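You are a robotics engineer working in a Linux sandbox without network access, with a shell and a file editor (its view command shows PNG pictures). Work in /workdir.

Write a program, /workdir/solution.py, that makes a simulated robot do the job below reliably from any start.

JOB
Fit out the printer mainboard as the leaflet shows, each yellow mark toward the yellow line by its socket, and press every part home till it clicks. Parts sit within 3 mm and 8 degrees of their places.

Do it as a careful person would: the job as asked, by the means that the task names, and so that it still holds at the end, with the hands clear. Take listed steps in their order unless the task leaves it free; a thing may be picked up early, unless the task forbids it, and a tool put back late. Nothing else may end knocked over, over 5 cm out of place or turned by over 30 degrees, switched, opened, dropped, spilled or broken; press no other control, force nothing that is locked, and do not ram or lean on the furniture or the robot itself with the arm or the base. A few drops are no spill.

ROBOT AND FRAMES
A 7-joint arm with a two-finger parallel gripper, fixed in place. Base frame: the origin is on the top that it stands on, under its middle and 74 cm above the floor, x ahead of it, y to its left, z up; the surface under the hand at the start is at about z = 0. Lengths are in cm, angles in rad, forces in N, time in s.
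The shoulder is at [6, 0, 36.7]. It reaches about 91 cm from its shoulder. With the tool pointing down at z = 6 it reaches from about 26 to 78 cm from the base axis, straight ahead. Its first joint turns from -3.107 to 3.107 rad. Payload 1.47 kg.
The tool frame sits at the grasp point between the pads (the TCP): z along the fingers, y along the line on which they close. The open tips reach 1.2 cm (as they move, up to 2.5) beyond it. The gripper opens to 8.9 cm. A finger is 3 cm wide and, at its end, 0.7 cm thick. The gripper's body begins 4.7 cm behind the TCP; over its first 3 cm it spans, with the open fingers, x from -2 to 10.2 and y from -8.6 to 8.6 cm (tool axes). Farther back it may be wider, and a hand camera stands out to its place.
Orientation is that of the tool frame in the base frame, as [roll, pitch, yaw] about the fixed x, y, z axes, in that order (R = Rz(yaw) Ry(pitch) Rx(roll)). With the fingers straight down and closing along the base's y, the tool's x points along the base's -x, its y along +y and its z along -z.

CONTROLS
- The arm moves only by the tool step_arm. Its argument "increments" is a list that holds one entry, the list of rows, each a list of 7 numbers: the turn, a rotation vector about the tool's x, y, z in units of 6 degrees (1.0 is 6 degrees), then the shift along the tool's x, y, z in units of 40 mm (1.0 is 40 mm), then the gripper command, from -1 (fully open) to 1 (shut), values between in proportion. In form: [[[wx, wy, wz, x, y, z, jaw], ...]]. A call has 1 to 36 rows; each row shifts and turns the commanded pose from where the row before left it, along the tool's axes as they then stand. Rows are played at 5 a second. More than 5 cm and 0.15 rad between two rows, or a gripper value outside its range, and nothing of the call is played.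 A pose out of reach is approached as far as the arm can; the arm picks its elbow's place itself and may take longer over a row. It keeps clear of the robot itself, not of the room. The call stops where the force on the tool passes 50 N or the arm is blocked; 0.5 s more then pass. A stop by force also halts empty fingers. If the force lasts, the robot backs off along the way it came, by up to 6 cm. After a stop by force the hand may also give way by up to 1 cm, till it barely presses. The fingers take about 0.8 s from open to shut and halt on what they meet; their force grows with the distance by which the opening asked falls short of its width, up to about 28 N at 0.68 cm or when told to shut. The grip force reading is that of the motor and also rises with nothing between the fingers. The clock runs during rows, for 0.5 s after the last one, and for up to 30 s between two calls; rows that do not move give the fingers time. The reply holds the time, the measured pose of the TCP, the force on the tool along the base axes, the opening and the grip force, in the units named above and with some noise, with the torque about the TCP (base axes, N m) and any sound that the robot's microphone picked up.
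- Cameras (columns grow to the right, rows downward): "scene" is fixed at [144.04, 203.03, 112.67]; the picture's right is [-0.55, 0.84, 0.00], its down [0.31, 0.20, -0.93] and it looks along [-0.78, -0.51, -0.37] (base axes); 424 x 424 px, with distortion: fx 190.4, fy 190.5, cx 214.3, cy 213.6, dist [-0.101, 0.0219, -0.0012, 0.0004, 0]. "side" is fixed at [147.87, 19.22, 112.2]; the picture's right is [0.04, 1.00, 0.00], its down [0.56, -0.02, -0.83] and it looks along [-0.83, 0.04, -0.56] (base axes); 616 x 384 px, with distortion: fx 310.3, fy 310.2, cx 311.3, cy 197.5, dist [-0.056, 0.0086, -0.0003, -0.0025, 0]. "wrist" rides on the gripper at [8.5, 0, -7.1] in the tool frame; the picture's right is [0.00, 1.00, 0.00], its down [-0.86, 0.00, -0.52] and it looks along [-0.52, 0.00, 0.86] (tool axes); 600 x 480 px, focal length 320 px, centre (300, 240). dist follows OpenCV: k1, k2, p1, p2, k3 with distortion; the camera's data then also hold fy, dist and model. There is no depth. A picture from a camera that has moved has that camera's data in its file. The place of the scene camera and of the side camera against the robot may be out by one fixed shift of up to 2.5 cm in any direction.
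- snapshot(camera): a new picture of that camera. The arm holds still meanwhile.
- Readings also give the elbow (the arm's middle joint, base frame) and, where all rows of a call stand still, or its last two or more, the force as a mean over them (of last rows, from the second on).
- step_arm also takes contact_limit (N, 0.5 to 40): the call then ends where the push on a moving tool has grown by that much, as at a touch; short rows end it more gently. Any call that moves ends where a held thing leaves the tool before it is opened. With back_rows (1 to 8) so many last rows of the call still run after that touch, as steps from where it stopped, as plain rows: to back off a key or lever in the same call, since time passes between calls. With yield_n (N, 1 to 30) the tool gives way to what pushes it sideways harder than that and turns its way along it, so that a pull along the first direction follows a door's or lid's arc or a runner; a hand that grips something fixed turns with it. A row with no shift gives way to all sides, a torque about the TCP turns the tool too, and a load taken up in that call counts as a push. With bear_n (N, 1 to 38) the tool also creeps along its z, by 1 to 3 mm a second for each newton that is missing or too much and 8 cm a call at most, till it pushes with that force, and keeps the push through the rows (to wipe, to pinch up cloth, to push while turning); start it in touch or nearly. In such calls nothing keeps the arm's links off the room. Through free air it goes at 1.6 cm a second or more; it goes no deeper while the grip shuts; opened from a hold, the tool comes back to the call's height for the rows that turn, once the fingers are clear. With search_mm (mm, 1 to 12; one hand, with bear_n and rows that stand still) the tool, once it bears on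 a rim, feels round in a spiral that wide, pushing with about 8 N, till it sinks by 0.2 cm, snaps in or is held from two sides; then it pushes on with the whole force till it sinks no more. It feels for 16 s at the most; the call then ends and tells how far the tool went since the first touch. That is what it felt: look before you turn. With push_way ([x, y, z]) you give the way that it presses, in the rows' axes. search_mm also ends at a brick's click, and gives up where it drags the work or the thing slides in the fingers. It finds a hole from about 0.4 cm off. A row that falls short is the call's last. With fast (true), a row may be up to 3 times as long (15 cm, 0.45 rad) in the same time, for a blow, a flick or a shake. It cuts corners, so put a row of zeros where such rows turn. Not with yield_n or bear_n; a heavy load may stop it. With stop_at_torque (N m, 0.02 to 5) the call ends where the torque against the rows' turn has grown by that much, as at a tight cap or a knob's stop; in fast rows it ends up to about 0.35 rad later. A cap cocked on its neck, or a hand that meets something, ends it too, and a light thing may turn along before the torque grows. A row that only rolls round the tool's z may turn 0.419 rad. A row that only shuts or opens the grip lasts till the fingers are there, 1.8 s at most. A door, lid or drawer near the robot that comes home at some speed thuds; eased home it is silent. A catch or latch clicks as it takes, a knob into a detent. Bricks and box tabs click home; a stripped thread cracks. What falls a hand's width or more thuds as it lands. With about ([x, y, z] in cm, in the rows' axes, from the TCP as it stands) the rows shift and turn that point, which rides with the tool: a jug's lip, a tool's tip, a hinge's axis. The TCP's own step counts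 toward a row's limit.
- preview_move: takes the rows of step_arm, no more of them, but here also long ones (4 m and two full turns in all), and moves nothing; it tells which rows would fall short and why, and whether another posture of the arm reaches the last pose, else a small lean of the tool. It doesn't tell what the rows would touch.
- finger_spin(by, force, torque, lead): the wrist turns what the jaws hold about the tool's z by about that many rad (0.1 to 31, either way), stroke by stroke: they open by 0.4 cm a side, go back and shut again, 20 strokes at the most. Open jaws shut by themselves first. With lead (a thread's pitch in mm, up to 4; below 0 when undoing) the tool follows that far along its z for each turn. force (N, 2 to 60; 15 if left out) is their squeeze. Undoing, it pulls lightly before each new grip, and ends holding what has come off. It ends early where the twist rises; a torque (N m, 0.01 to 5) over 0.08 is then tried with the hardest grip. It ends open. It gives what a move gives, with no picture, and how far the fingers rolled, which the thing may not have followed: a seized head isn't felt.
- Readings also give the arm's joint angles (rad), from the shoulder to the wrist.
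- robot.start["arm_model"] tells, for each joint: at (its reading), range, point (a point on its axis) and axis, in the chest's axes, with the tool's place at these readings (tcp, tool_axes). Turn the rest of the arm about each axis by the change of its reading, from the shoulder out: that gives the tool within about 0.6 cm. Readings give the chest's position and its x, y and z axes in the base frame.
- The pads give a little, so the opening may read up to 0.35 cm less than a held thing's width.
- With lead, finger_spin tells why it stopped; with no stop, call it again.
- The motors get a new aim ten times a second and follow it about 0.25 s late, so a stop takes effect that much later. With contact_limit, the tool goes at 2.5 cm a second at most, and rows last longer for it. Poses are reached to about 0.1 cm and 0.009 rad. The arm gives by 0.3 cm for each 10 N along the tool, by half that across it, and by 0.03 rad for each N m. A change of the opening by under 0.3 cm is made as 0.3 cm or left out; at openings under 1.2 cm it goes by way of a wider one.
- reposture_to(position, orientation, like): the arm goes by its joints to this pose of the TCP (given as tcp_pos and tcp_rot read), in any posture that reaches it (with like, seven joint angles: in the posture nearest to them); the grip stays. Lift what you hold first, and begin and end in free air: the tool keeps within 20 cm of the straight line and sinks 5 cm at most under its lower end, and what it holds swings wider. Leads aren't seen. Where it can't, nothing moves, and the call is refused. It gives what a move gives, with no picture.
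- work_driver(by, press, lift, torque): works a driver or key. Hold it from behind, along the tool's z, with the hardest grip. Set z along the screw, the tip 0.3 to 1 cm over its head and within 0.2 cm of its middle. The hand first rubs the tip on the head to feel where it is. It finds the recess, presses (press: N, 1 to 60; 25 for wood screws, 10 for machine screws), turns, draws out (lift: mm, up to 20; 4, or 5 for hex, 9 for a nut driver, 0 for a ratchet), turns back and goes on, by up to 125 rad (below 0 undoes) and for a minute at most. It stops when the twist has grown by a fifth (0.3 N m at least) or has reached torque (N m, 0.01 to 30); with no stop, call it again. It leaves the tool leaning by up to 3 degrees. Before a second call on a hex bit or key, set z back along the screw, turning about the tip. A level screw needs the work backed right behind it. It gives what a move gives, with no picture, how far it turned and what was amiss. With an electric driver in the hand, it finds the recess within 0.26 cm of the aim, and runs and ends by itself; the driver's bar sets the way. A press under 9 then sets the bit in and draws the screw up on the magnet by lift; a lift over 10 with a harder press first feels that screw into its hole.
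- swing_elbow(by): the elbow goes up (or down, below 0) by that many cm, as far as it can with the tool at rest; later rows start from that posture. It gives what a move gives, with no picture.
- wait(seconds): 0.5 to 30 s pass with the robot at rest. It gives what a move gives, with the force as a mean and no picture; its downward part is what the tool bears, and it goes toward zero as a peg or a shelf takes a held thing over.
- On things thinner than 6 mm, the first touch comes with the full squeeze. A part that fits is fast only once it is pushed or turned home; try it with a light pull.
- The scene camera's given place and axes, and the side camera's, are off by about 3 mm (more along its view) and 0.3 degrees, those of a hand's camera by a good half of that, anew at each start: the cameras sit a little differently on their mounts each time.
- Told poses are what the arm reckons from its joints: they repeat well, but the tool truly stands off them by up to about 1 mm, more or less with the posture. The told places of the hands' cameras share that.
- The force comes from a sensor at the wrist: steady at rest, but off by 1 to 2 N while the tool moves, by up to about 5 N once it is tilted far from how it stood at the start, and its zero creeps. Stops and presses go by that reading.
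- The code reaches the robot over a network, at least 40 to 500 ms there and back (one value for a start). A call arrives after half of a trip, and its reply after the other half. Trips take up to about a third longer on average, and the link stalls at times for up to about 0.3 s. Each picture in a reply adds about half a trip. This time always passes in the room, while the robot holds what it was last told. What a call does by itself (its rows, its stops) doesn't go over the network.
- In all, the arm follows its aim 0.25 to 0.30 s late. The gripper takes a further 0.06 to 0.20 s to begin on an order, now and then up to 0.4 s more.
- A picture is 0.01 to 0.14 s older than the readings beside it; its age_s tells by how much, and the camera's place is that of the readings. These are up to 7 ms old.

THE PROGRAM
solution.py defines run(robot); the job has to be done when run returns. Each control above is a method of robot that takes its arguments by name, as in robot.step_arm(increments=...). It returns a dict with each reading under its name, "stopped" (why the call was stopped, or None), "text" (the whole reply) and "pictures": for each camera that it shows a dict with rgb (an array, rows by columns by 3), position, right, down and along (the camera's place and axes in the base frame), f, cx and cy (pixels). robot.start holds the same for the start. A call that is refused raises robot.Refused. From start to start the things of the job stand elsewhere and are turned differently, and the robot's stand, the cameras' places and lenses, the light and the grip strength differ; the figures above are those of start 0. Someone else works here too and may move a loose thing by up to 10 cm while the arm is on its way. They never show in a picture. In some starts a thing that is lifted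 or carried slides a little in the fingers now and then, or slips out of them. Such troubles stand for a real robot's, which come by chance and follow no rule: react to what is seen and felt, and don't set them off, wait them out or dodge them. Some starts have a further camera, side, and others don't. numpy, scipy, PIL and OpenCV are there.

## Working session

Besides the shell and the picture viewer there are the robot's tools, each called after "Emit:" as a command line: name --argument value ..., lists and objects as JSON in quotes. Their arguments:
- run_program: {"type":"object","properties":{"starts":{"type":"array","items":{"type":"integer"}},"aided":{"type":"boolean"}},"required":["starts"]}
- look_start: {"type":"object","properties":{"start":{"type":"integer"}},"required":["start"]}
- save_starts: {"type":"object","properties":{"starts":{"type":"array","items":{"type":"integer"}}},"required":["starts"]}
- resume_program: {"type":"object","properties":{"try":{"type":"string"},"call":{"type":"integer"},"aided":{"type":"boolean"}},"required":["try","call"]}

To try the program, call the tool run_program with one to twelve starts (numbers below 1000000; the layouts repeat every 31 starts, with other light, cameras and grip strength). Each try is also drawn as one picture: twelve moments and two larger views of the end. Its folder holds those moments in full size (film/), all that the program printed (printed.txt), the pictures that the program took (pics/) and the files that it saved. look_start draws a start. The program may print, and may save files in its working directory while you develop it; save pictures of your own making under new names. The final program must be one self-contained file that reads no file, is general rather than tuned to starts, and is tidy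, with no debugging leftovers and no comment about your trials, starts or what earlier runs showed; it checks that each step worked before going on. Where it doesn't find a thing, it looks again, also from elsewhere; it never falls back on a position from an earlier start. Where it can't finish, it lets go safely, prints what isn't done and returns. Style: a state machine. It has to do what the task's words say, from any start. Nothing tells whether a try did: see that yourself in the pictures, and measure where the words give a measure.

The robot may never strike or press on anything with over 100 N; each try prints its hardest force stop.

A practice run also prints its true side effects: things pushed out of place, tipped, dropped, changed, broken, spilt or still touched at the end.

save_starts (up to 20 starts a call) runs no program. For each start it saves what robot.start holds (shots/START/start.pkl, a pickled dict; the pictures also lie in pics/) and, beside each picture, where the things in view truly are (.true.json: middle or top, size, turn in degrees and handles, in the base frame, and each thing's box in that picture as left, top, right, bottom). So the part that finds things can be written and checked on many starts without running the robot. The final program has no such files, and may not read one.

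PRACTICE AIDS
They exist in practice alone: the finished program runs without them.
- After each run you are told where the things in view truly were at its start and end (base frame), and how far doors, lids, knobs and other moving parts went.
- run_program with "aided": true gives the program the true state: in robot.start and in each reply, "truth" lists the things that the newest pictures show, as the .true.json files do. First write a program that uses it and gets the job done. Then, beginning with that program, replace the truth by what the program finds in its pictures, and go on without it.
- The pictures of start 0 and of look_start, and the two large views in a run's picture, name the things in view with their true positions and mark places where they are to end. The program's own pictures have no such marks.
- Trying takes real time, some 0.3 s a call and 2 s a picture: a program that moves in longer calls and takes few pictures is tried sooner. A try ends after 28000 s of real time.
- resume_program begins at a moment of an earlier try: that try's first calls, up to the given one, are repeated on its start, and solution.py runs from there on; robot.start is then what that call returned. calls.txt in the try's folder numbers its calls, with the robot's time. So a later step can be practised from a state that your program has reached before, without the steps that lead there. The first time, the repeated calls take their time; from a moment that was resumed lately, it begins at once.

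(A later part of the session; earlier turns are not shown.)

Emit:
run_program --starts '[0,2,3,4,28]' --aided true

```text
start 0: the program ran to its end; ended at 157 s after 124 calls; force stops 0; side effects: none; picture: runs/009_start0/film.png
truly, at the start (base frame, cm): stepper driver middle [30.0, -32.5, 2.9], turned -180.0 degrees; stepper driver middle [24.2, -32.5, 2.9], turned -180.0 degrees; stepper driver middle [18.4, -32.5, 2.9], turned -90.0 degrees; stepper driver middle [24.2, -25.5, 2.9], turned 90.0 degrees; stepper driver middle [18.4, -25.5, 2.9], turned -180.0 degrees; plug-in relay middle [67.8, -32.5, 3.0], turned -180.0 degrees; red fuse middle [67.8, -18.5, 2.8], turned -180.0 degrees; blue fuse middle [67.8, -25.5, 2.8], turned -90.0 degrees; purple processor module middle [62.0, -29.4, 2.7], turned -90.0 degrees; teal radio module middle [30.0, -25.5, 2.6], turned -180.0 degrees; green terminal plug middle [73.6, -32.5, 3.0], turned -180.0 degrees; green terminal plug middle [73.6, -25.5, 3.0], turned -90.0 degrees; green terminal plug middle [73.6, -18.4, 3.0], turned -180.0 degrees; screen module middle [27.0, -18.5, 2.6], turned -180.0 degrees; menu wheel middle [22.1, -9.9, 0.8], turned 53.0 degrees; printer mainboard middle [46.0, -24.0, 2.8], turned -180.0 degrees
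truly, at the end (base frame, cm): stepper driver middle [30.0, -32.5, 2.9], turned -180.0 degrees; stepper driver middle [24.2, -32.5, 2.9], turned -180.0 degrees; stepper driver middle [18.4, -32.5, 2.9], turned -90.0 degrees; stepper driver middle [24.2, -25.5, 2.9], turned 90.0 degrees; stepper driver middle [18.4, -25.5, 2.9], turned -180.0 degrees; plug-in relay middle [67.8, -32.5, 3.0], turned -180.0 degrees; purple processor module middle [62.0, -29.4, 2.7], turned -90.0 degrees; teal radio module middle [30.0, -25.5, 2.6], turned -180.0 degrees; green terminal plug middle [73.6, -32.5, 3.0], turned -180.0 degrees; green terminal plug middle [73.6, -18.4, 3.0], turned -180.0 degrees; screen module middle [27.0, -18.5, 2.6], turned -180.0 degrees; menu wheel middle [22.1, -9.9, 0.8], turned 53.0 degrees; printer mainboard middle [46.0, -24.0, 2.8], turned -180.0 degrees; mainboard kit board middle [46.0, -25.5, 1.3], turned -180.0 degrees; mainboard leaflet middle [42.1, -49.8, 13.3], turned 177.0 degrees; gift tray middle [46.0, -23.0, -17.5], turned -180.0 degrees

start 2: the program ran to its end; ended at 90 s after 67 calls; force stops 0; side effects: none; picture: runs/009_start2/film.png
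truly, at the start (base frame, cm): stepper driver middle [30.0, -37.5, 2.9], turned -180.0 degrees; plug-in relay middle [67.8, -37.5, 3.0], turned -180.0 degrees; red fuse middle [67.8, -23.5, 2.8], turned -180.0 degrees; blue fuse middle [67.8, -30.5, 2.8], turned -90.0 degrees; purple processor module middle [62.0, -34.4, 2.7], turned -90.0 degrees; teal radio module middle [30.0, -30.5, 2.6], turned -180.0 degrees; green terminal plug middle [73.6, -37.5, 3.0], turned -180.0 degrees; green terminal plug middle [73.6, -30.5, 3.0], turned -90.0 degrees; green terminal plug middle [73.6, -23.4, 3.0], turned -180.0 degrees; screen module middle [27.0, -23.5, 2.6], turned -180.0 degrees; printer mainboard middle [46.0, -29.0, 2.8], turned -180.0 degrees; mainboard kit board middle [46.0, -30.5, 1.3], turned -180.0 degrees; mainboard leaflet middle [49.5, -55.3, 13.3], turned -180.0 degrees; gift tray middle [46.0, -28.0, -17.5], turned -180.0 degrees
truly, at the end (base frame, cm): stepper driver middle [48.4, -33.6, 3.9], turned -180.0 degrees; stepper driver middle [24.2, -37.5, 2.9], turned -180.0 degrees; stepper driver middle [24.2, -30.5, 2.9], turned 90.0 degrees; stepper driver middle [18.4, -30.5, 2.9], turned -180.0 degrees; teal radio module middle [38.6, -29.0, 3.6], turned 180.0 degrees; screen module middle [27.0, -23.5, 2.6], turned -180.0 degrees; menu wheel middle [22.8, -16.3, 0.8], turned -45.0 degrees; printer mainboard middle [46.0, -29.0, 2.8], turned -180.0 degrees; mainboard kit board middle [46.0, -30.5, 1.3], turned -180.0 degrees; mainboard leaflet middle [49.5, -55.3, 13.3], turned -180.0 degrees; gift tray middle [46.0, -28.0, -17.5], turned -180.0 degrees

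start 3: the program ran to its end; ended at 111 s after 71 calls; force stops 0; side effects: none; picture: runs/009_start3/film.png
truly, at the start (base frame, cm): stepper driver middle [25.0, -37.5, 2.9], turned -180.0 degrees; stepper driver middle [19.2, -37.5, 2.9], turned -180.0 degrees; stepper driver middle [13.4, -37.5, 2.9], turned -90.0 degrees; stepper driver middle [19.2, -30.5, 2.9], turned 90.0 degrees; stepper driver middle [13.4, -30.5, 2.9], turned -180.0 degrees; plug-in relay middle [62.8, -37.5, 3.0], turned -180.0 degrees; red fuse middle [62.8, -23.5, 2.8], turned -180.0 degrees; blue fuse middle [62.8, -30.5, 2.8], turned -90.0 degrees; purple processor module middle [57.0, -34.4, 2.7], turned -90.0 degrees; teal radio module middle [25.0, -30.5, 2.6], turned -180.0 degrees; green terminal plug middle [68.6, -37.5, 3.0], turned -180.0 degrees; green terminal plug middle [68.6, -30.5, 3.0], turned -90.0 degrees; green terminal plug middle [68.6, -23.4, 3.0], turned -180.0 degrees; screen module middle [22.0, -23.5, 2.6], turned -180.0 degrees; menu wheel middle [16.7, -15.9, 0.8], turned 170.0 degrees; mainboard leaflet middle [33.7, -53.4, 13.3], turned 179.0 degrees
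truly, at the end (base frame, cm): plug-in relay middle [46.8, -33.4, 3.9], turned 180.0 degrees; red fuse middle [62.8, -23.5, 2.8], turned -180.0 degrees; purple processor module middle [57.0, -34.4, 2.7], turned -90.0 degrees; teal radio module middle [25.0, -30.5, 2.6], turned -180.0 degrees; green terminal plug middle [68.6, -37.5, 3.0], turned -180.0 degrees; green terminal plug middle [68.6, -30.5, 3.0], turned -90.0 degrees; green terminal plug middle [68.6, -23.4, 3.0], turned -180.0 degrees; screen module middle [22.0, -23.5, 2.6], turned -180.0 degrees; menu wheel middle [33.2, -24.5, 4.0], turned 164.0 degrees; printer mainboard middle [41.0, -29.0, 2.8], turned 180.0 degrees; mainboard kit board middle [41.0, -30.5, 1.3], turned -180.0 degrees; mainboard leaflet middle [33.7, -53.4, 13.3], turned 179.0 degrees; gift tray middle [41.0, -28.0, -17.5], turned -180.0 degrees

start 4: the program ran to its end; ended at 103 s after 69 calls; force stops 0; side effects: none; picture: runs/009_start4/film.png
truly, at the start (base frame, cm): stepper driver middle [25.0, -37.5, 2.9], turned -180.0 degrees; stepper driver middle [19.2, -37.5, 2.9], turned -180.0 degrees; stepper driver middle [13.4, -37.5, 2.9], turned -90.0 degrees; stepper driver middle [19.2, -30.5, 2.9], turned 90.0 degrees; stepper driver middle [13.4, -30.5, 2.9], turned -180.0 degrees; plug-in relay middle [62.8, -37.5, 3.0], turned -180.0 degrees; red fuse middle [62.8, -23.5, 2.8], turned -180.0 degrees; blue fuse middle [62.8, -30.5, 2.8], turned -90.0 degrees; purple processor module middle [57.0, -34.4, 2.7], turned -90.0 degrees; teal radio module middle [25.0, -30.5, 2.6], turned -180.0 degrees; green terminal plug middle [68.6, -37.5, 3.0], turned -180.0 degrees; green terminal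 plug middle [68.6, -23.4, 3.0], turned -180.0 degrees; screen module middle [22.0, -23.5, 2.6], turned -180.0 degrees; menu wheel middle [20.6, -16.3, 0.8], turned -176.0 degrees; mainboard leaflet middle [31.5, -55.1, 13.3], turned 179.0 degrees; printer mainboard middle [41.0, -29.0, 2.8], turned -180.0 degrees
truly, at the end (base frame, cm): stepper driver middle [25.0, -37.5, 2.9], turned -180.0 degrees; stepper driver middle [19.2, -30.5, 2.9], turned 90.0 degrees; purple processor module middle [40.9, -28.9, 3.7], turned 180.0 degrees; screen module middle [40.3, -24.3, 3.6], turned 180.0 degrees; printer mainboard middle [41.1, -29.0, 2.8], turned 180.0 degrees; mainboard kit board middle [41.0, -30.5, 1.3], turned -180.0 degrees; gift tray middle [41.0, -28.0, -17.5], turned -180.0 degrees; mainboard leaflet middle [31.5, -55.1, 13.3], turned 179.0 degrees; protection board middle [52.5, -19.5, -32.3], turned -180.0 degrees

start 28: the program ran to its end; ended at 102 s after 69 calls; force stops 0; side effects: none; picture: runs/009_start28/film.png
truly, at the start (base frame, cm): stepper driver middle [20.0, -32.5, 2.9], turned -180.0 degrees; stepper driver middle [14.2, -32.5, 2.9], turned -180.0 degrees; stepper driver middle [14.2, -25.5, 2.9], turned 90.0 degrees; plug-in relay middle [57.8, -32.5, 3.0], turned -180.0 degrees; red fuse middle [57.8, -18.5, 2.8], turned -180.0 degrees; blue fuse middle [57.8, -25.5, 2.8], turned -90.0 degrees; purple processor module middle [52.0, -29.4, 2.7], turned -90.0 degrees; teal radio module middle [20.0, -25.5, 2.6], turned -180.0 degrees; green terminal plug middle [63.6, -32.5, 3.0], turned -180.0 degrees; green terminal plug middle [63.6, -25.5, 3.0], turned -90.0 degrees; green terminal plug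 middle [63.6, -18.4, 3.0], turned -180.0 degrees; screen module middle [17.0, -18.5, 2.6], turned -180.0 degrees; menu wheel middle [14.0, -14.6, 2.2], turned 178.0 degrees; mainboard leaflet middle [46.4, -49.8, 13.3], turned -177.0 degrees; printer mainboard middle [36.0, -24.0, 2.8], turned -180.0 degrees; mainboard kit board middle [36.0, -25.5, 1.3], turned -180.0 degrees
truly, at the end (base frame, cm): plug-in relay middle [57.8, -32.5, 3.0], turned -180.0 degrees; red fuse middle [41.8, -24.0, 3.7], turned 180.0 degrees; blue fuse middle [57.8, -25.5, 2.8], turned -90.0 degrees; purple processor module middle [52.0, -29.4, 2.7], turned -90.0 degrees; green terminal plug middle [45.4, -28.4, 3.9], turned -180.0 degrees; green terminal plug middle [63.6, -18.4, 3.0], turned -180.0 degrees; screen module middle [17.0, -18.5, 2.6], turned -180.0 degrees; printer mainboard middle [36.0, -24.0, 2.8], turned -180.0 degrees; mainboard kit board middle [36.0, -25.5, 1.3], turned -180.0 degrees; mainboard leaflet middle [46.4, -49.8, 13.3], turned -177.0 degrees; gift tray middle [36.0, -23.0, -17.5], turned -180.0 degrees; upper cell holder middle [47.5, -21.8, -33.4], turned -180.0 degrees
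truly, parts that move: brown mailer front wall turns from 90 (shut) to 0 (open) degrees: 0 at the start, 0 to 0 on the way, 0 at the end; brown mailer left inner wall turns from 90 (shut) to 0 (open) degrees: 0 at the start, 0 to 0 on the way, 0 at the end
```

```bash
cd /workdir; grep -E '^(M|\[\[| \[|\{|joint angles|clock|elbow)' runs/009_start0/log.txt | cut -c1-420; grep -h '^P' runs/009_start{3,2,4,28}/log.txt | sed 's/  */ /g; s/^P //; s/, /,/g'
```

```text
M x
[[ -5  -1  -4  -5  -7  -9 -11  -2  -4  -1  -4  -6   2  -1  -3  -5]
 [ -2   3   3   2   3   3   3   8   8   0   1   1   5   5   5   5]
 [ -1  -4  -4  -4  -4  -4  -4  -1  -1  -1  -2  -1  -1  -2  -2  -2]]
M -x
[[-3 -1  1  3 -5 -3 -1  1 -2  1]
 [ 6  5  5  5  2  2  2  2 11 10]
 [-2 -2 -2 -2 -3 -2 -2 -2 -4 -3]]
M y
[[-4 -4 -4 -4 -4  0 -1 -2 -2 -2  2 -4]
 [-2  4  9  1  6  2  8 -4  2  7  2  3]
 [-5 -5 -5  4  2  6  5  5  5  5  5  3]]
M z
[[-7 -7 -5 -5 -5 -5 -7 -6 -6 -5 -5 -4 -6 -5]
 [ 3  3  5  5  3  3  3  3  3  3  3  3  4  4]
 [-2  4 -2  4 -3  4 -3  4 -1  5 -4  2 -4  2]]
M z2
[[-4 -1 -3 -5  1  0  1 -1  0  1]
 [ 4  4  3  3  2  1  1  4  3  1]
 [ 0 -1 -2  0 -3  6  4 -1  0 -1]]
M -z2
[[ 1  2  0  0 -2 -1 -3  0 -6 -4]
 [ 2  3  3  2  1  4  4  5  4  3]
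 [ 2  4  4  0  3  1  4  2  2  1]]
M tilt 0 2.53 [0.0, 0.1, 0.3] [-0.01, 0.02, 0.0]
M tilt 15 2.81 [-0.2, -0.1, 0.2] [0.01, 0.0, 0.01]
M tilt 30 2.94 [0.2, -0.1, 0.6] [0.01, 0.05, 0.02]
M tilt 45 2.86 [0.5, -0.2, 0.4] [0.02, 0.06, 0.03]
M tilt 60 2.58 [0.5, -0.1, 0.4] [0.02, 0.01, 0.02]
M tilt -15 2.84 [-0.1, -0.1, 0.6] [0.02, 0.0, 0.0]
M tilt -30 2.95 [-0.1, 0.0, 0.6] [0.0, 0.0, 0.0]
M tilt -45 2.84 [-0.3, -0.1, 0.7] [0.03, -0.01, -0.01]
M side 15 2.77 [0.0, -0.2, 0.7] [0.04, 0.05, 0.02]
M side 30 2.86 [0.2, 0.0, 0.7] [0.02, 0.02, 0.02]
M side 45 2.76 [0.2, 0.2, 0.2] [-0.02, -0.02, -0.01]
{'stopped': None, 'text': 'would fall short: row 1 (row 1: the arm is stretched; short by 12.7 cm and 0.0 rad; no clear posture reaches the last pose from here)', 'would fall short': 'row 1 (row 1: the arm is stretched; short by 12.7 cm and 0.0 rad; no clear posture reaches the last pose from here)', 'truth': [{'name': 'stepper driver', 'centre': [30.0, -32.5, 2.9], 'size': [1.5, 2.0, 2.2], 'yaw': -180.0, 'tilt': 0, 
{'stopped': None, 'text': 'every row is in reach', 'every row is in reach': '', 'truth': [{'name': 'stepper driver', 'centre': [30.0, -32.5, 2.9], 'size': [1.5, 2.0, 2.2], 'yaw': -180.0, 'tilt': 0, 'foot_top_z': [1.8, 4.0]}, {'name': 'stepper driver', 'centre': [24.2, -32.5, 2.9], 'size': [1.5, 2.0, 2.2], 'yaw': -180.0, 'tilt': 0, 'foot_top_z': [1.8, 4.0]}, {'name': 'stepper driver', 'centre': [18.4, -32.5, 2.9], 'si
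clock: 155.6
joint angles: [-0.742, 0.147, 0.52, 2.286, -0.103, 0.731, -0.148]
elbow: [14.21, -4.0, 65.0]
clock: 157.0
joint angles: [-0.689, -0.316, -0.005, 2.768, -0.002, 0.691, 0.309]
elbow: [2.81, 2.6, 66.22]
relay (0.2,0) [0.13 0.09 0.59] [-1.0,1.0,6.0] 
relay (0.12,0) [-0.03 0.09 0.57] [1.9,-0.5,4.4] 
relay (-0.12,0) [-0.1 0.08 0.51] [-3.3,0.7,5.5] 
relay (-0.06,0) [-0.11 0.08 0.54] [-0.5,0.2,5.1] 
relay (0,0.2) [-0.04 0.31 0.56] [-1.3,1.0,5.9] 
relay (0,0.12) [-0.11 0.2 0.58] [-0.7,0.3,5.0] 
relay (0,-0.12) [-0.09 -0.07 0.53] [-0.5,0.0,5.1] 
relay (0,-0.06) [-0.08 -0.01 0.53] [-0.5,0.5,5.1] 
relay (0,0) [-0.07 0.03 0.53] [-1.3,1.3,5.2] 
press [-0.07 0.07 0.48] [-2.0,1.5,9.2] 
press [-0.07 0.07 0.47] [-1.8,1.2,10.9] 
press [-0.08 0.08 0.43] [-1.2,1.5,13.2] 
press [-0.06 0.1 0.31] [-1.9,2.1,15.4] 
press [-0.05 0.1 0.29] [-1.9,2.7,17.3] 
press [-0.07 0.1 0.25] [-2.3,2.1,19.6] 
press [-0.08 0.09 -0.04] [-1.4,1.3,18.2] snap
[([-5.8,4.4,3.9],0,[2.8,4.9])]
wheel (0.2,0) [0.18 0.04 0.98] [-4.0,3.9,16.8] 
wheel (0.12,0) [0.16 0.05 1. ] [-4.0,3.9,16.7] 
wheel (-0.12,0) [-0.1 0.01 0.47] [0.1,0.1,0.0] 
wheel (-0.06,0) [-0.07 0.01 0.55] [0.0,0.3,-0.1] 
wheel (0,0.2) [-0.03 0.3 0.94] [-3.8,2.0,13.4] 
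wheel (0,0.12) [-0.07 0.14 0.75] [0.1,2.8,6.6] 
wheel (0,-0.12) [-0.06 -0.14 1. ] [-4.0,3.9,16.8] 
wheel (0,-0.06) [ 0.01 -0.08 0.99] [-3.1,3.5,13.8] 
wheel (0,0) [-0.06 0.07 0.62] [0.9,-1.5,0.7] 
press [-0.05 -0. 0.37] [1.4,-1.9,1.1] 
press [-0.05 -0. 0.25] [1.7,-1.9,1.8] 
press [-0.08 -0.02 0.13] [3.0,-1.5,4.6] 
press [-0.09 -0.03 0.08] [1.8,-0.6,9.1] 
press [-0.07 -0.02 0.04] [1.4,-1.0,12.7] 
press [-0.05 -0.05 -0.07] [0.7,-0.1,16.2] snap
[([7.8,-4.5,4.0],0,[3.2,4.7])]
driver0 (0.2,0) [ 0.06 -0.06 0.31] [2.3,0.5,0.3] 
driver0 (0.12,0) [ 0.08 -0.04 0.24] [0.1,0.0,0.2] 
driver0 (-0.12,0) [-0.21 0.05 0.64] [-1.5,1.5,6.2] 
driver0 (-0.06,0) [-0.07 -0.04 0.56] [-2.2,2.5,6.9] 
driver0 (0,0.2) [-0.07 0.29 0.61] [-1.3,1.3,6.2] 
driver0 (0,0.12) [-0.06 0.17 0.62] [-0.8,1.7,6.0] 
driver0 (0,-0.12) [ 0.01 -0.09 0.36] [0.6,-2.1,0.6] 
driver0 (0,-0.06) [-0.01 -0.05 0.23] [0.0,0.1,0.2] 
driver0 (0,0) [ 0. -0.06 0.25] [0.6,0.0,-0.2] 
press [ 0.02 -0.06 0.16] [0.4,0.2,1.1] 
press [ 0. -0.05 0.15] [-0.6,1.7,6.1] 
press [-0.01 -0.05 0.14] [-1.6,1.7,9.4] 
press [-0.01 -0.04 0.13] [-1.8,3.1,13.6] 
press [ 0.01 -0.08 0.05] [-2.6,3.2,15.0] snap
[([-2.4,4.5,3.9],0,[2.8,5.0])]
radio (0.2,0) [0.19 0.04 0.6 ] [-3.0,3.0,10.3] 
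radio (0.12,0) [ 0.06 -0.05 0.55] [-0.1,2.5,6.7] 
radio (-0.12,0) [-0.2 0.01 0.6 ] [-1.4,2.7,9.5] 
radio (-0.06,0) [-0.08 -0.03 0.59] [-2.4,2.3,8.3] 
radio (0,0.2) [-0.04 0.09 0.51] [-1.3,3.6,6.6] 
radio (0,0.12) [-0. 0.11 0.51] [-0.8,1.8,5.8] 
radio (0,-0.12) [-0.01 -0.13 0.6 ] [-3.1,3.2,10.4] 
radio (0,-0.06) [-0.09 0.03 0.5 ] [-0.7,-0.4,5.3] 
radio (0,0) [-0.05 0. 0.49] [-0.9,1.5,5.1] 
press [-0.05 0.01 0.47] [-1.5,2.8,9.4] 
press [-0.02 0.01 0.35] [-2.5,2.1,11.6] 
press [-0.01 0.02 0.24] [-3.0,2.9,14.2] 
press [-0.01 0. -0.07] [-0.4,0.6,9.3] snap
[([7.4,0.0,3.6],1,[2.8,4.4])]
processor (0.2,0) [0.14 0.05 0.63] [-2.4,2.3,9.3] 
processor (0.12,0) [0.02 0. 0.6 ] [-1.1,2.6,8.0] 
processor (-0.12,0) [-0.22 -0.01 0.62] [-1.7,2.1,8.7] 
processor (-0.06,0) [-0.14 0.01 0.57] [-2.0,2.2,6.8] 
processor (0,0.2) [-0.07 0.27 0.63] [-2.7,1.5,8.3] 
processor (0,0.12) [-0.05 0.09 0.57] [-1.7,2.2,7.2] 
processor (0,-0.12) [-0.14 -0.01 0.57] [-0.7,1.0,6.2] 
processor (0,-0.06) [-0.05 -0.01 0.53] [-2.1,1.9,6.8] 
processor (0,0) [-0.05 -0.02 0.57] [-2.1,2.4,7.0] 
press [-0.05 -0.03 0.49] [-2.4,1.0,8.3] 
press [-0.09 -0.03 0.4 ] [-2.1,2.6,11.5] 
press [-0.1 -0.02 0.35] [-1.7,2.6,14.0] 
press [-0.11 -0. 0.29] [-3.0,3.6,17.7] 
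press [-0.09 -0. -0.03] [0.3,1.2,12.6] snap
[([0.1,0.0,3.7],0,[2.8,4.6])]
screen (0.2,0) [0.17 0.04 0.61] [-2.9,2.1,10.9] 
screen (0.12,0) [0.08 0.06 0.64] [-2.1,1.9,7.8] 
screen (-0.12,0) [-0.15 0.03 0.57] [-2.2,1.6,7.0] 
screen (-0.06,0) [-0.11 0.03 0.57] [-1.9,1.6,6.8] 
screen (0,0.2) [0.01 0.16 0.62] [-3.0,2.2,8.1] 
screen (0,0.12) [-0.05 0.01 0.57] [-1.4,3.9,8.0] 
screen (0,-0.12) [-0.13 0.02 0.58] [-0.8,-1.2,5.9] 
screen (0,-0.06) [-0.08 -0.06 0.53] [-1.6,0.9,6.7] 
screen (0,0) [-0.08 -0.05 0.55] [-0.8,1.9,6.7] 
press [-0.08 -0.04 0.51] [-1.8,2.6,10.0] 
press [-0.08 -0.05 0.47] [-1.7,2.6,13.2] 
press [-0.12 -0.05 0.36] [-1.9,1.8,15.1] 
press [-0.12 -0.05 0.32] [-2.3,3.4,19.2] 
press [-0.12 -0.04 0.28] [-2.5,2.6,20.8] 
press [-0.1 -0.05 -0.08] [-1.7,1.6,17.3] snap
[([0.7,-4.7,3.6],0,[2.7,4.4])]
red fuse (0.2,0) [0.18 0.03 0.55] [-0.8,1.1,4.8] 
red fuse (0.12,0) [ 0.1 -0.01 0.54] [-1.0,1.0,4.5] 
red fuse (-0.12,0) [-0.13 0.05 0.47] [-1.6,1.4,4.9] 
red fuse (-0.06,0) [-0.1 0.07 0.47] [-1.0,1.0,4.5] 
red fuse (0,0.2) [-0.06 0.23 0.52] [-1.2,1.3,5.0] 
red fuse (0,0.12) [-0.08 0.17 0.48] [-0.2,0.1,4.2] 
red fuse (0,-0.12) [-0.07 -0.04 0.48] [-1.4,0.7,4.5] 
red fuse (0,-0.06) [-0.06 -0. 0.51] [-0.5,0.4,3.9] 
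red fuse (0,0) [-0.06 0.03 0.47] [-1.3,1.2,4.8] 
press [-0.07 0.05 0.42] [-1.6,1.2,8.1] 
press [-0.05 0.06 0.32] [-1.3,0.7,9.1] 
press [-0.04 0.08 0.26] [-2.2,1.1,12.0] 
press [-0.07 0.06 0.2 ] [-2.4,1.0,15.0] 
press [-0.05 0.05 -0.1 ] [-0.8,1.1,13.1] snap
[([-5.8,0.0,3.7],0,[2.8,4.7])]
plug0 (0.2,0) [0.13 0.05 0.56] [-2.1,1.9,7.3] 
plug0 (0.12,0) [-0.08 0.07 0.52] [1.6,0.3,4.0] 
plug0 (-0.12,0) [-0.08 0.04 0.49] [-3.1,1.0,5.5] 
plug0 (-0.06,0) [-0.06 0.08 0.49] [-1.9,1.2,5.5] 
plug0 (0,0.2) [0.01 0.18 0.53] [-2.8,2.5,7.7] 
plug0 (0,0.12) [-0.05 0.15 0.53] [-1.6,1.1,6.4] 
plug0 (0,-0.12) [-0.06 -0.07 0.49] [-0.9,0.2,4.9] 
plug0 (0,-0.06) [-0.07 -0.02 0.49] [-0.5,0.4,5.3] 
plug0 (0,0) [-0.04 0.06 0.49] [-0.4,0.4,4.5] 
press [-0.05 0.07 0.45] [-1.8,1.1,7.8] 
press [-0.06 0.09 0.41] [-2.1,1.3,11.5] 
press [-0.04 0.06 0.31] [-1.4,0.5,11.7] 
press [-0.04 0.06 0.26] [-2.4,0.9,14.6] 
press [-0.04 0.06 0.2 ] [-2.7,0.9,17.9] 
press [-0.04 0.04 -0.05] [-1.7,0.2,15.0] snap
[([-9.4,4.4,3.9],0,[2.8,5.0])]
```

```bash
cd /workdir; ls; ls dev runs; cat dev/core.py
```

```text
dev
pics
runs
shots
solution.py
start0
dev:
ba.py
ba2.py
ba7.pkl
base.py
core.py
crops.py
mech.py
mont.py
ortho.py
show.py

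runs:
003_start5
004_start0
005_start0
006_start7
007_start7
008_start28
008_start3
008_start5
008_start6
008_start8
008_start9
009_start0
009_start2
009_start28
009_start3
009_start4
import numpy as np, cv2
from scipy.spatial.transform import Rotation as Rot

PAINTS = {
    "table": (150, 150, 148), "wood": (218, 188, 138), "foam": (205, 135, 150),
    "pcb": (150, 50, 50), "black": (50, 48, 46), "slot": (12, 12, 12), "yellow": (228, 205, 60),
    "steel": (195, 190, 186), "green": (55, 155, 75), "orange": (232, 120, 45),
    "red": (205, 45, 42), "sky": (80, 150, 220), "purple": (105, 55, 150), "teal": (45, 150, 145),
    "navy": (45, 75, 160), "white": (215, 210, 198), "sink": (45, 80, 140),
}
PAINT_INDEX = {name: i for i, name in enumerate(PAINTS)}
PAINT_RGB = np.array(list(PAINTS.values()), np.float32)

def pose(position=(0, 0, 0), turn=(0, 0, 0)):
    T = np.eye(4)
    T[:3, :3] = turn if np.ndim(turn) == 2 else cv2.Rodrigues(np.array(turn, float))[0]
    T[:3, 3] = position
    return T
def inv(T): return pose(-T[:3, :3].T @ T[:3, 3], T[:3, :3].T)
def apply(T, points): return np.asarray(points) @ T[:3, :3].T + T[:3, 3]
def unit(v): return v / np.maximum(np.linalg.norm(v, axis=-1, keepdims=True), 1e-9)
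def box(paint, x, y, dx, dy, z0, z1): return paint, False, (x, y, (z0 + z1) / 2), (dx / 2, dy / 2, (z1 - z0) / 2)
def disc(paint, x, y, d, z0, z1): return paint, True, (x, y, (z0 + z1) / 2), (d / 2, d / 2, (z1 - z0) / 2)

class Shape:
    def __init__(self, blocks, spacing=0.15):
        self.paint = np.array([PAINT_INDEX[b[0]] for b in blocks])
        self.round = np.array([b[1] for b in blocks])
        self.mid = np.array([b[2] for b in blocks], float)
        self.half = np.array([b[3] for b in blocks], float)
        marks = []
        for k, half in enumerate(self.half):
            levels = (1, -1) if half[2] > 0.03 else (1,)
            if self.round[k]:
                for a in np.linspace(0, 2 * np.pi, max(8, int(6.3 * half[0] / spacing)), endpoint=False):
                    marks += [(k, np.cos(a), np.sin(a), z, -np.sin(a), np.cos(a), 0) for z in levels]
                continue
            for axis in range(3):
                n = min(int(2 * half[axis] / spacing), 30)
                for s in (np.arange(n) + 0.5) / max(n, 1) * 1.8 - 0.9:
                    for a in (1, -1):
                        for b in levels:
                            marks.append((k, *[(s, a, b), (a, s, b), (a, b, s)][axis], *np.eye(3)[axis]))
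        self.marks = np.array(marks)

    def edges(self, eye):
        marks = [self.marks]
        for k in np.flatnonzero(self.round & (self.half[:, 2] > 0.2)):
            d = eye[:2] - self.mid[k, :2]
            spread = np.arccos(min(1, self.half[k, 0] / np.hypot(*d)))
            for a in np.arctan2(d[1], d[0]) + np.array([spread, -spread]):
                marks.append([(k, np.cos(a), np.sin(a), z, 0, 0, 1) for z in np.linspace(-0.8, 0.8, 8)])
        marks = np.vstack(marks)
        k = marks[:, 0].astype(int)
        return self.mid[k] + self.half[k] * marks[:, 1:4], marks[:, 4:], marks

    def cast(self, eye, rays):
        depth = np.full(len(rays), np.inf, np.float32)
        paint = np.zeros(len(rays), int)
        rays = np.where(np.abs(rays) < 1e-7, 1e-7, rays).astype(np.float32).T.copy()
        slow = 1 / rays
        pace = np.abs(slow)
        for mid, half, is_round, colour in zip((self.mid - eye).tolist(), self.half.tolist(), self.round, self.paint):
            near, far = mid[2] * slow[2] - half[2] * pace[2], mid[2] * slow[2] + half[2] * pace[2]
            if is_round:
                flat = rays[0] ** 2 + rays[1] ** 2
                t = (mid[0] * rays[0] + mid[1] * rays[1]) / flat
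                room = half[0] ** 2 - (t * rays[0] - mid[0]) ** 2 - (t * rays[1] - mid[1]) ** 2
                spans = [(t, np.sign(room) * np.sqrt(np.abs(room) / flat))]
            else:
                spans = [(mid[i] * slow[i], half[i] * pace[i]) for i in (0, 1)]
            for t, span in spans:
                near, far = np.maximum(near, t - span), np.minimum(far, t + span)
            hit = (near < far) & (near > 0) & (near < depth)
            depth[hit], paint[hit] = near[hit], colour
        return depth, paint

class View:
    def __init__(self, rgb, camera, f):
        self.rgb = cv2.GaussianBlur(rgb.astype(np.float32), (0, 0), 0.7)
        self.camera, self.f, self.centre = camera, f, np.array([299.5, 239.5])
        self.free = np.ones(rgb.shape[:2], np.float32); self.free[280:, :200] = 0; self.free[280:, 400:] = 0; self.free[460:]=0
    def pixels(self, points, camera=None):
        q = apply(inv(self.camera if camera is None else camera), points)
        return q[..., :2] / np.maximum(q[..., 2:], 0.1) * self.f + self.centre
    def rays(self, pixels):
        return np.column_stack([(pixels - self.centre) / self.f, np.ones(len(pixels))]) @ self.camera[:3, :3].T
    def cast(self, scene, pixels):
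        rays = self.rays(pixels)
        depth, paint = np.full(len(rays), np.inf), np.zeros(len(rays), int)
        for shape, T in scene:
            d, p = shape.cast(apply(inv(T), self.camera[:3, 3]), rays @ T[:3, :3])
            hit = d < depth
            depth[hit], paint[hit] = d[hit], p[hit]
        return depth, paint
    def match_edges(self, shape, T, scene, reach):
        local, tangent, marks = shape.edges(apply(inv(T), self.camera[:3, 3]))
        at = self.pixels(apply(T, local))
        keep = sample(self.free, at[None])[0] > 0.99
        keep &= (at > 4).all(1) & (at < (595, 475)).all(1)
        if keep.sum() < 3: return None
        local, tangent, at, marks = local[keep], tangent[keep], at[keep], marks[keep]
        along = unit(self.pixels(apply(T, local + 0.01 * tangent)) - at)
        normal = along[:, ::-1] * (1, -1)
        depth, paint = self.cast(scene, np.vstack([at + s * normal for s in (-0.1, 0.1, -1.8, 1.8)]))
        depth, paint = depth.reshape(4, -1), paint.reshape(4, -1)
        own = apply(inv(self.camera) @ T, local)[:, 2]
        keep = (np.abs(depth[:2].min(0) - own) < 0.06) & (paint[0] != paint[1]) & (paint[0] == paint[2]) & (paint[1] == paint[3])
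        if keep.sum() < 3: return None
        local, at, along, normal, marks = local[keep], at[keep], along[keep], normal[keep], marks[keep]
        expected = unit(PAINT_RGB[paint[1, keep]] - PAINT_RGB[paint[0, keep]])
        steps = np.arange(-reach - 1, reach + 1.01, 0.5)
        line = at[:, None] + steps[:, None] * normal[:, None]
        colour = sum(sample(self.rgb, line + s * along[:, None]) for s in (-1, 0, 1)) / 3
        change = colour[:, 2:] - colour[:, :-2]
        steps = steps[1:-1]
        rise = np.maximum((change * expected[:, None]).sum(2), 0)
        score = rise ** 2 / (np.linalg.norm(change, axis=2) + 1)
        peak = (score[:, 1:-1] >= score[:, :-2]) & (score[:, 1:-1] > score[:, 2:])
        ranked = peak * score[:, 1:-1] * np.exp(-(steps[1:-1] / reach) ** 2)
        best = ranked.argmax(1) + 1
        rows = np.arange(len(best))
        a, b, c = (score[rows, best + i] for i in (-1, 0, 1))
        shift = steps[best] + 0.25 * (c - a) / np.maximum(2 * b - a - c, 1e-6)
        good = (ranked.max(1) > 0) & (b > 5)
        found = at + shift[:, None] * normal
        return local[good], found[good], normal[good], np.minimum(b[good] / 30, 1), marks[good]

def sample(image, pixels):
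    pixels = pixels.astype(np.float32)
    return cv2.remap(image, pixels[..., 0], pixels[..., 1], cv2.INTER_LINEAR, borderMode=cv2.BORDER_REPLICATE)
```

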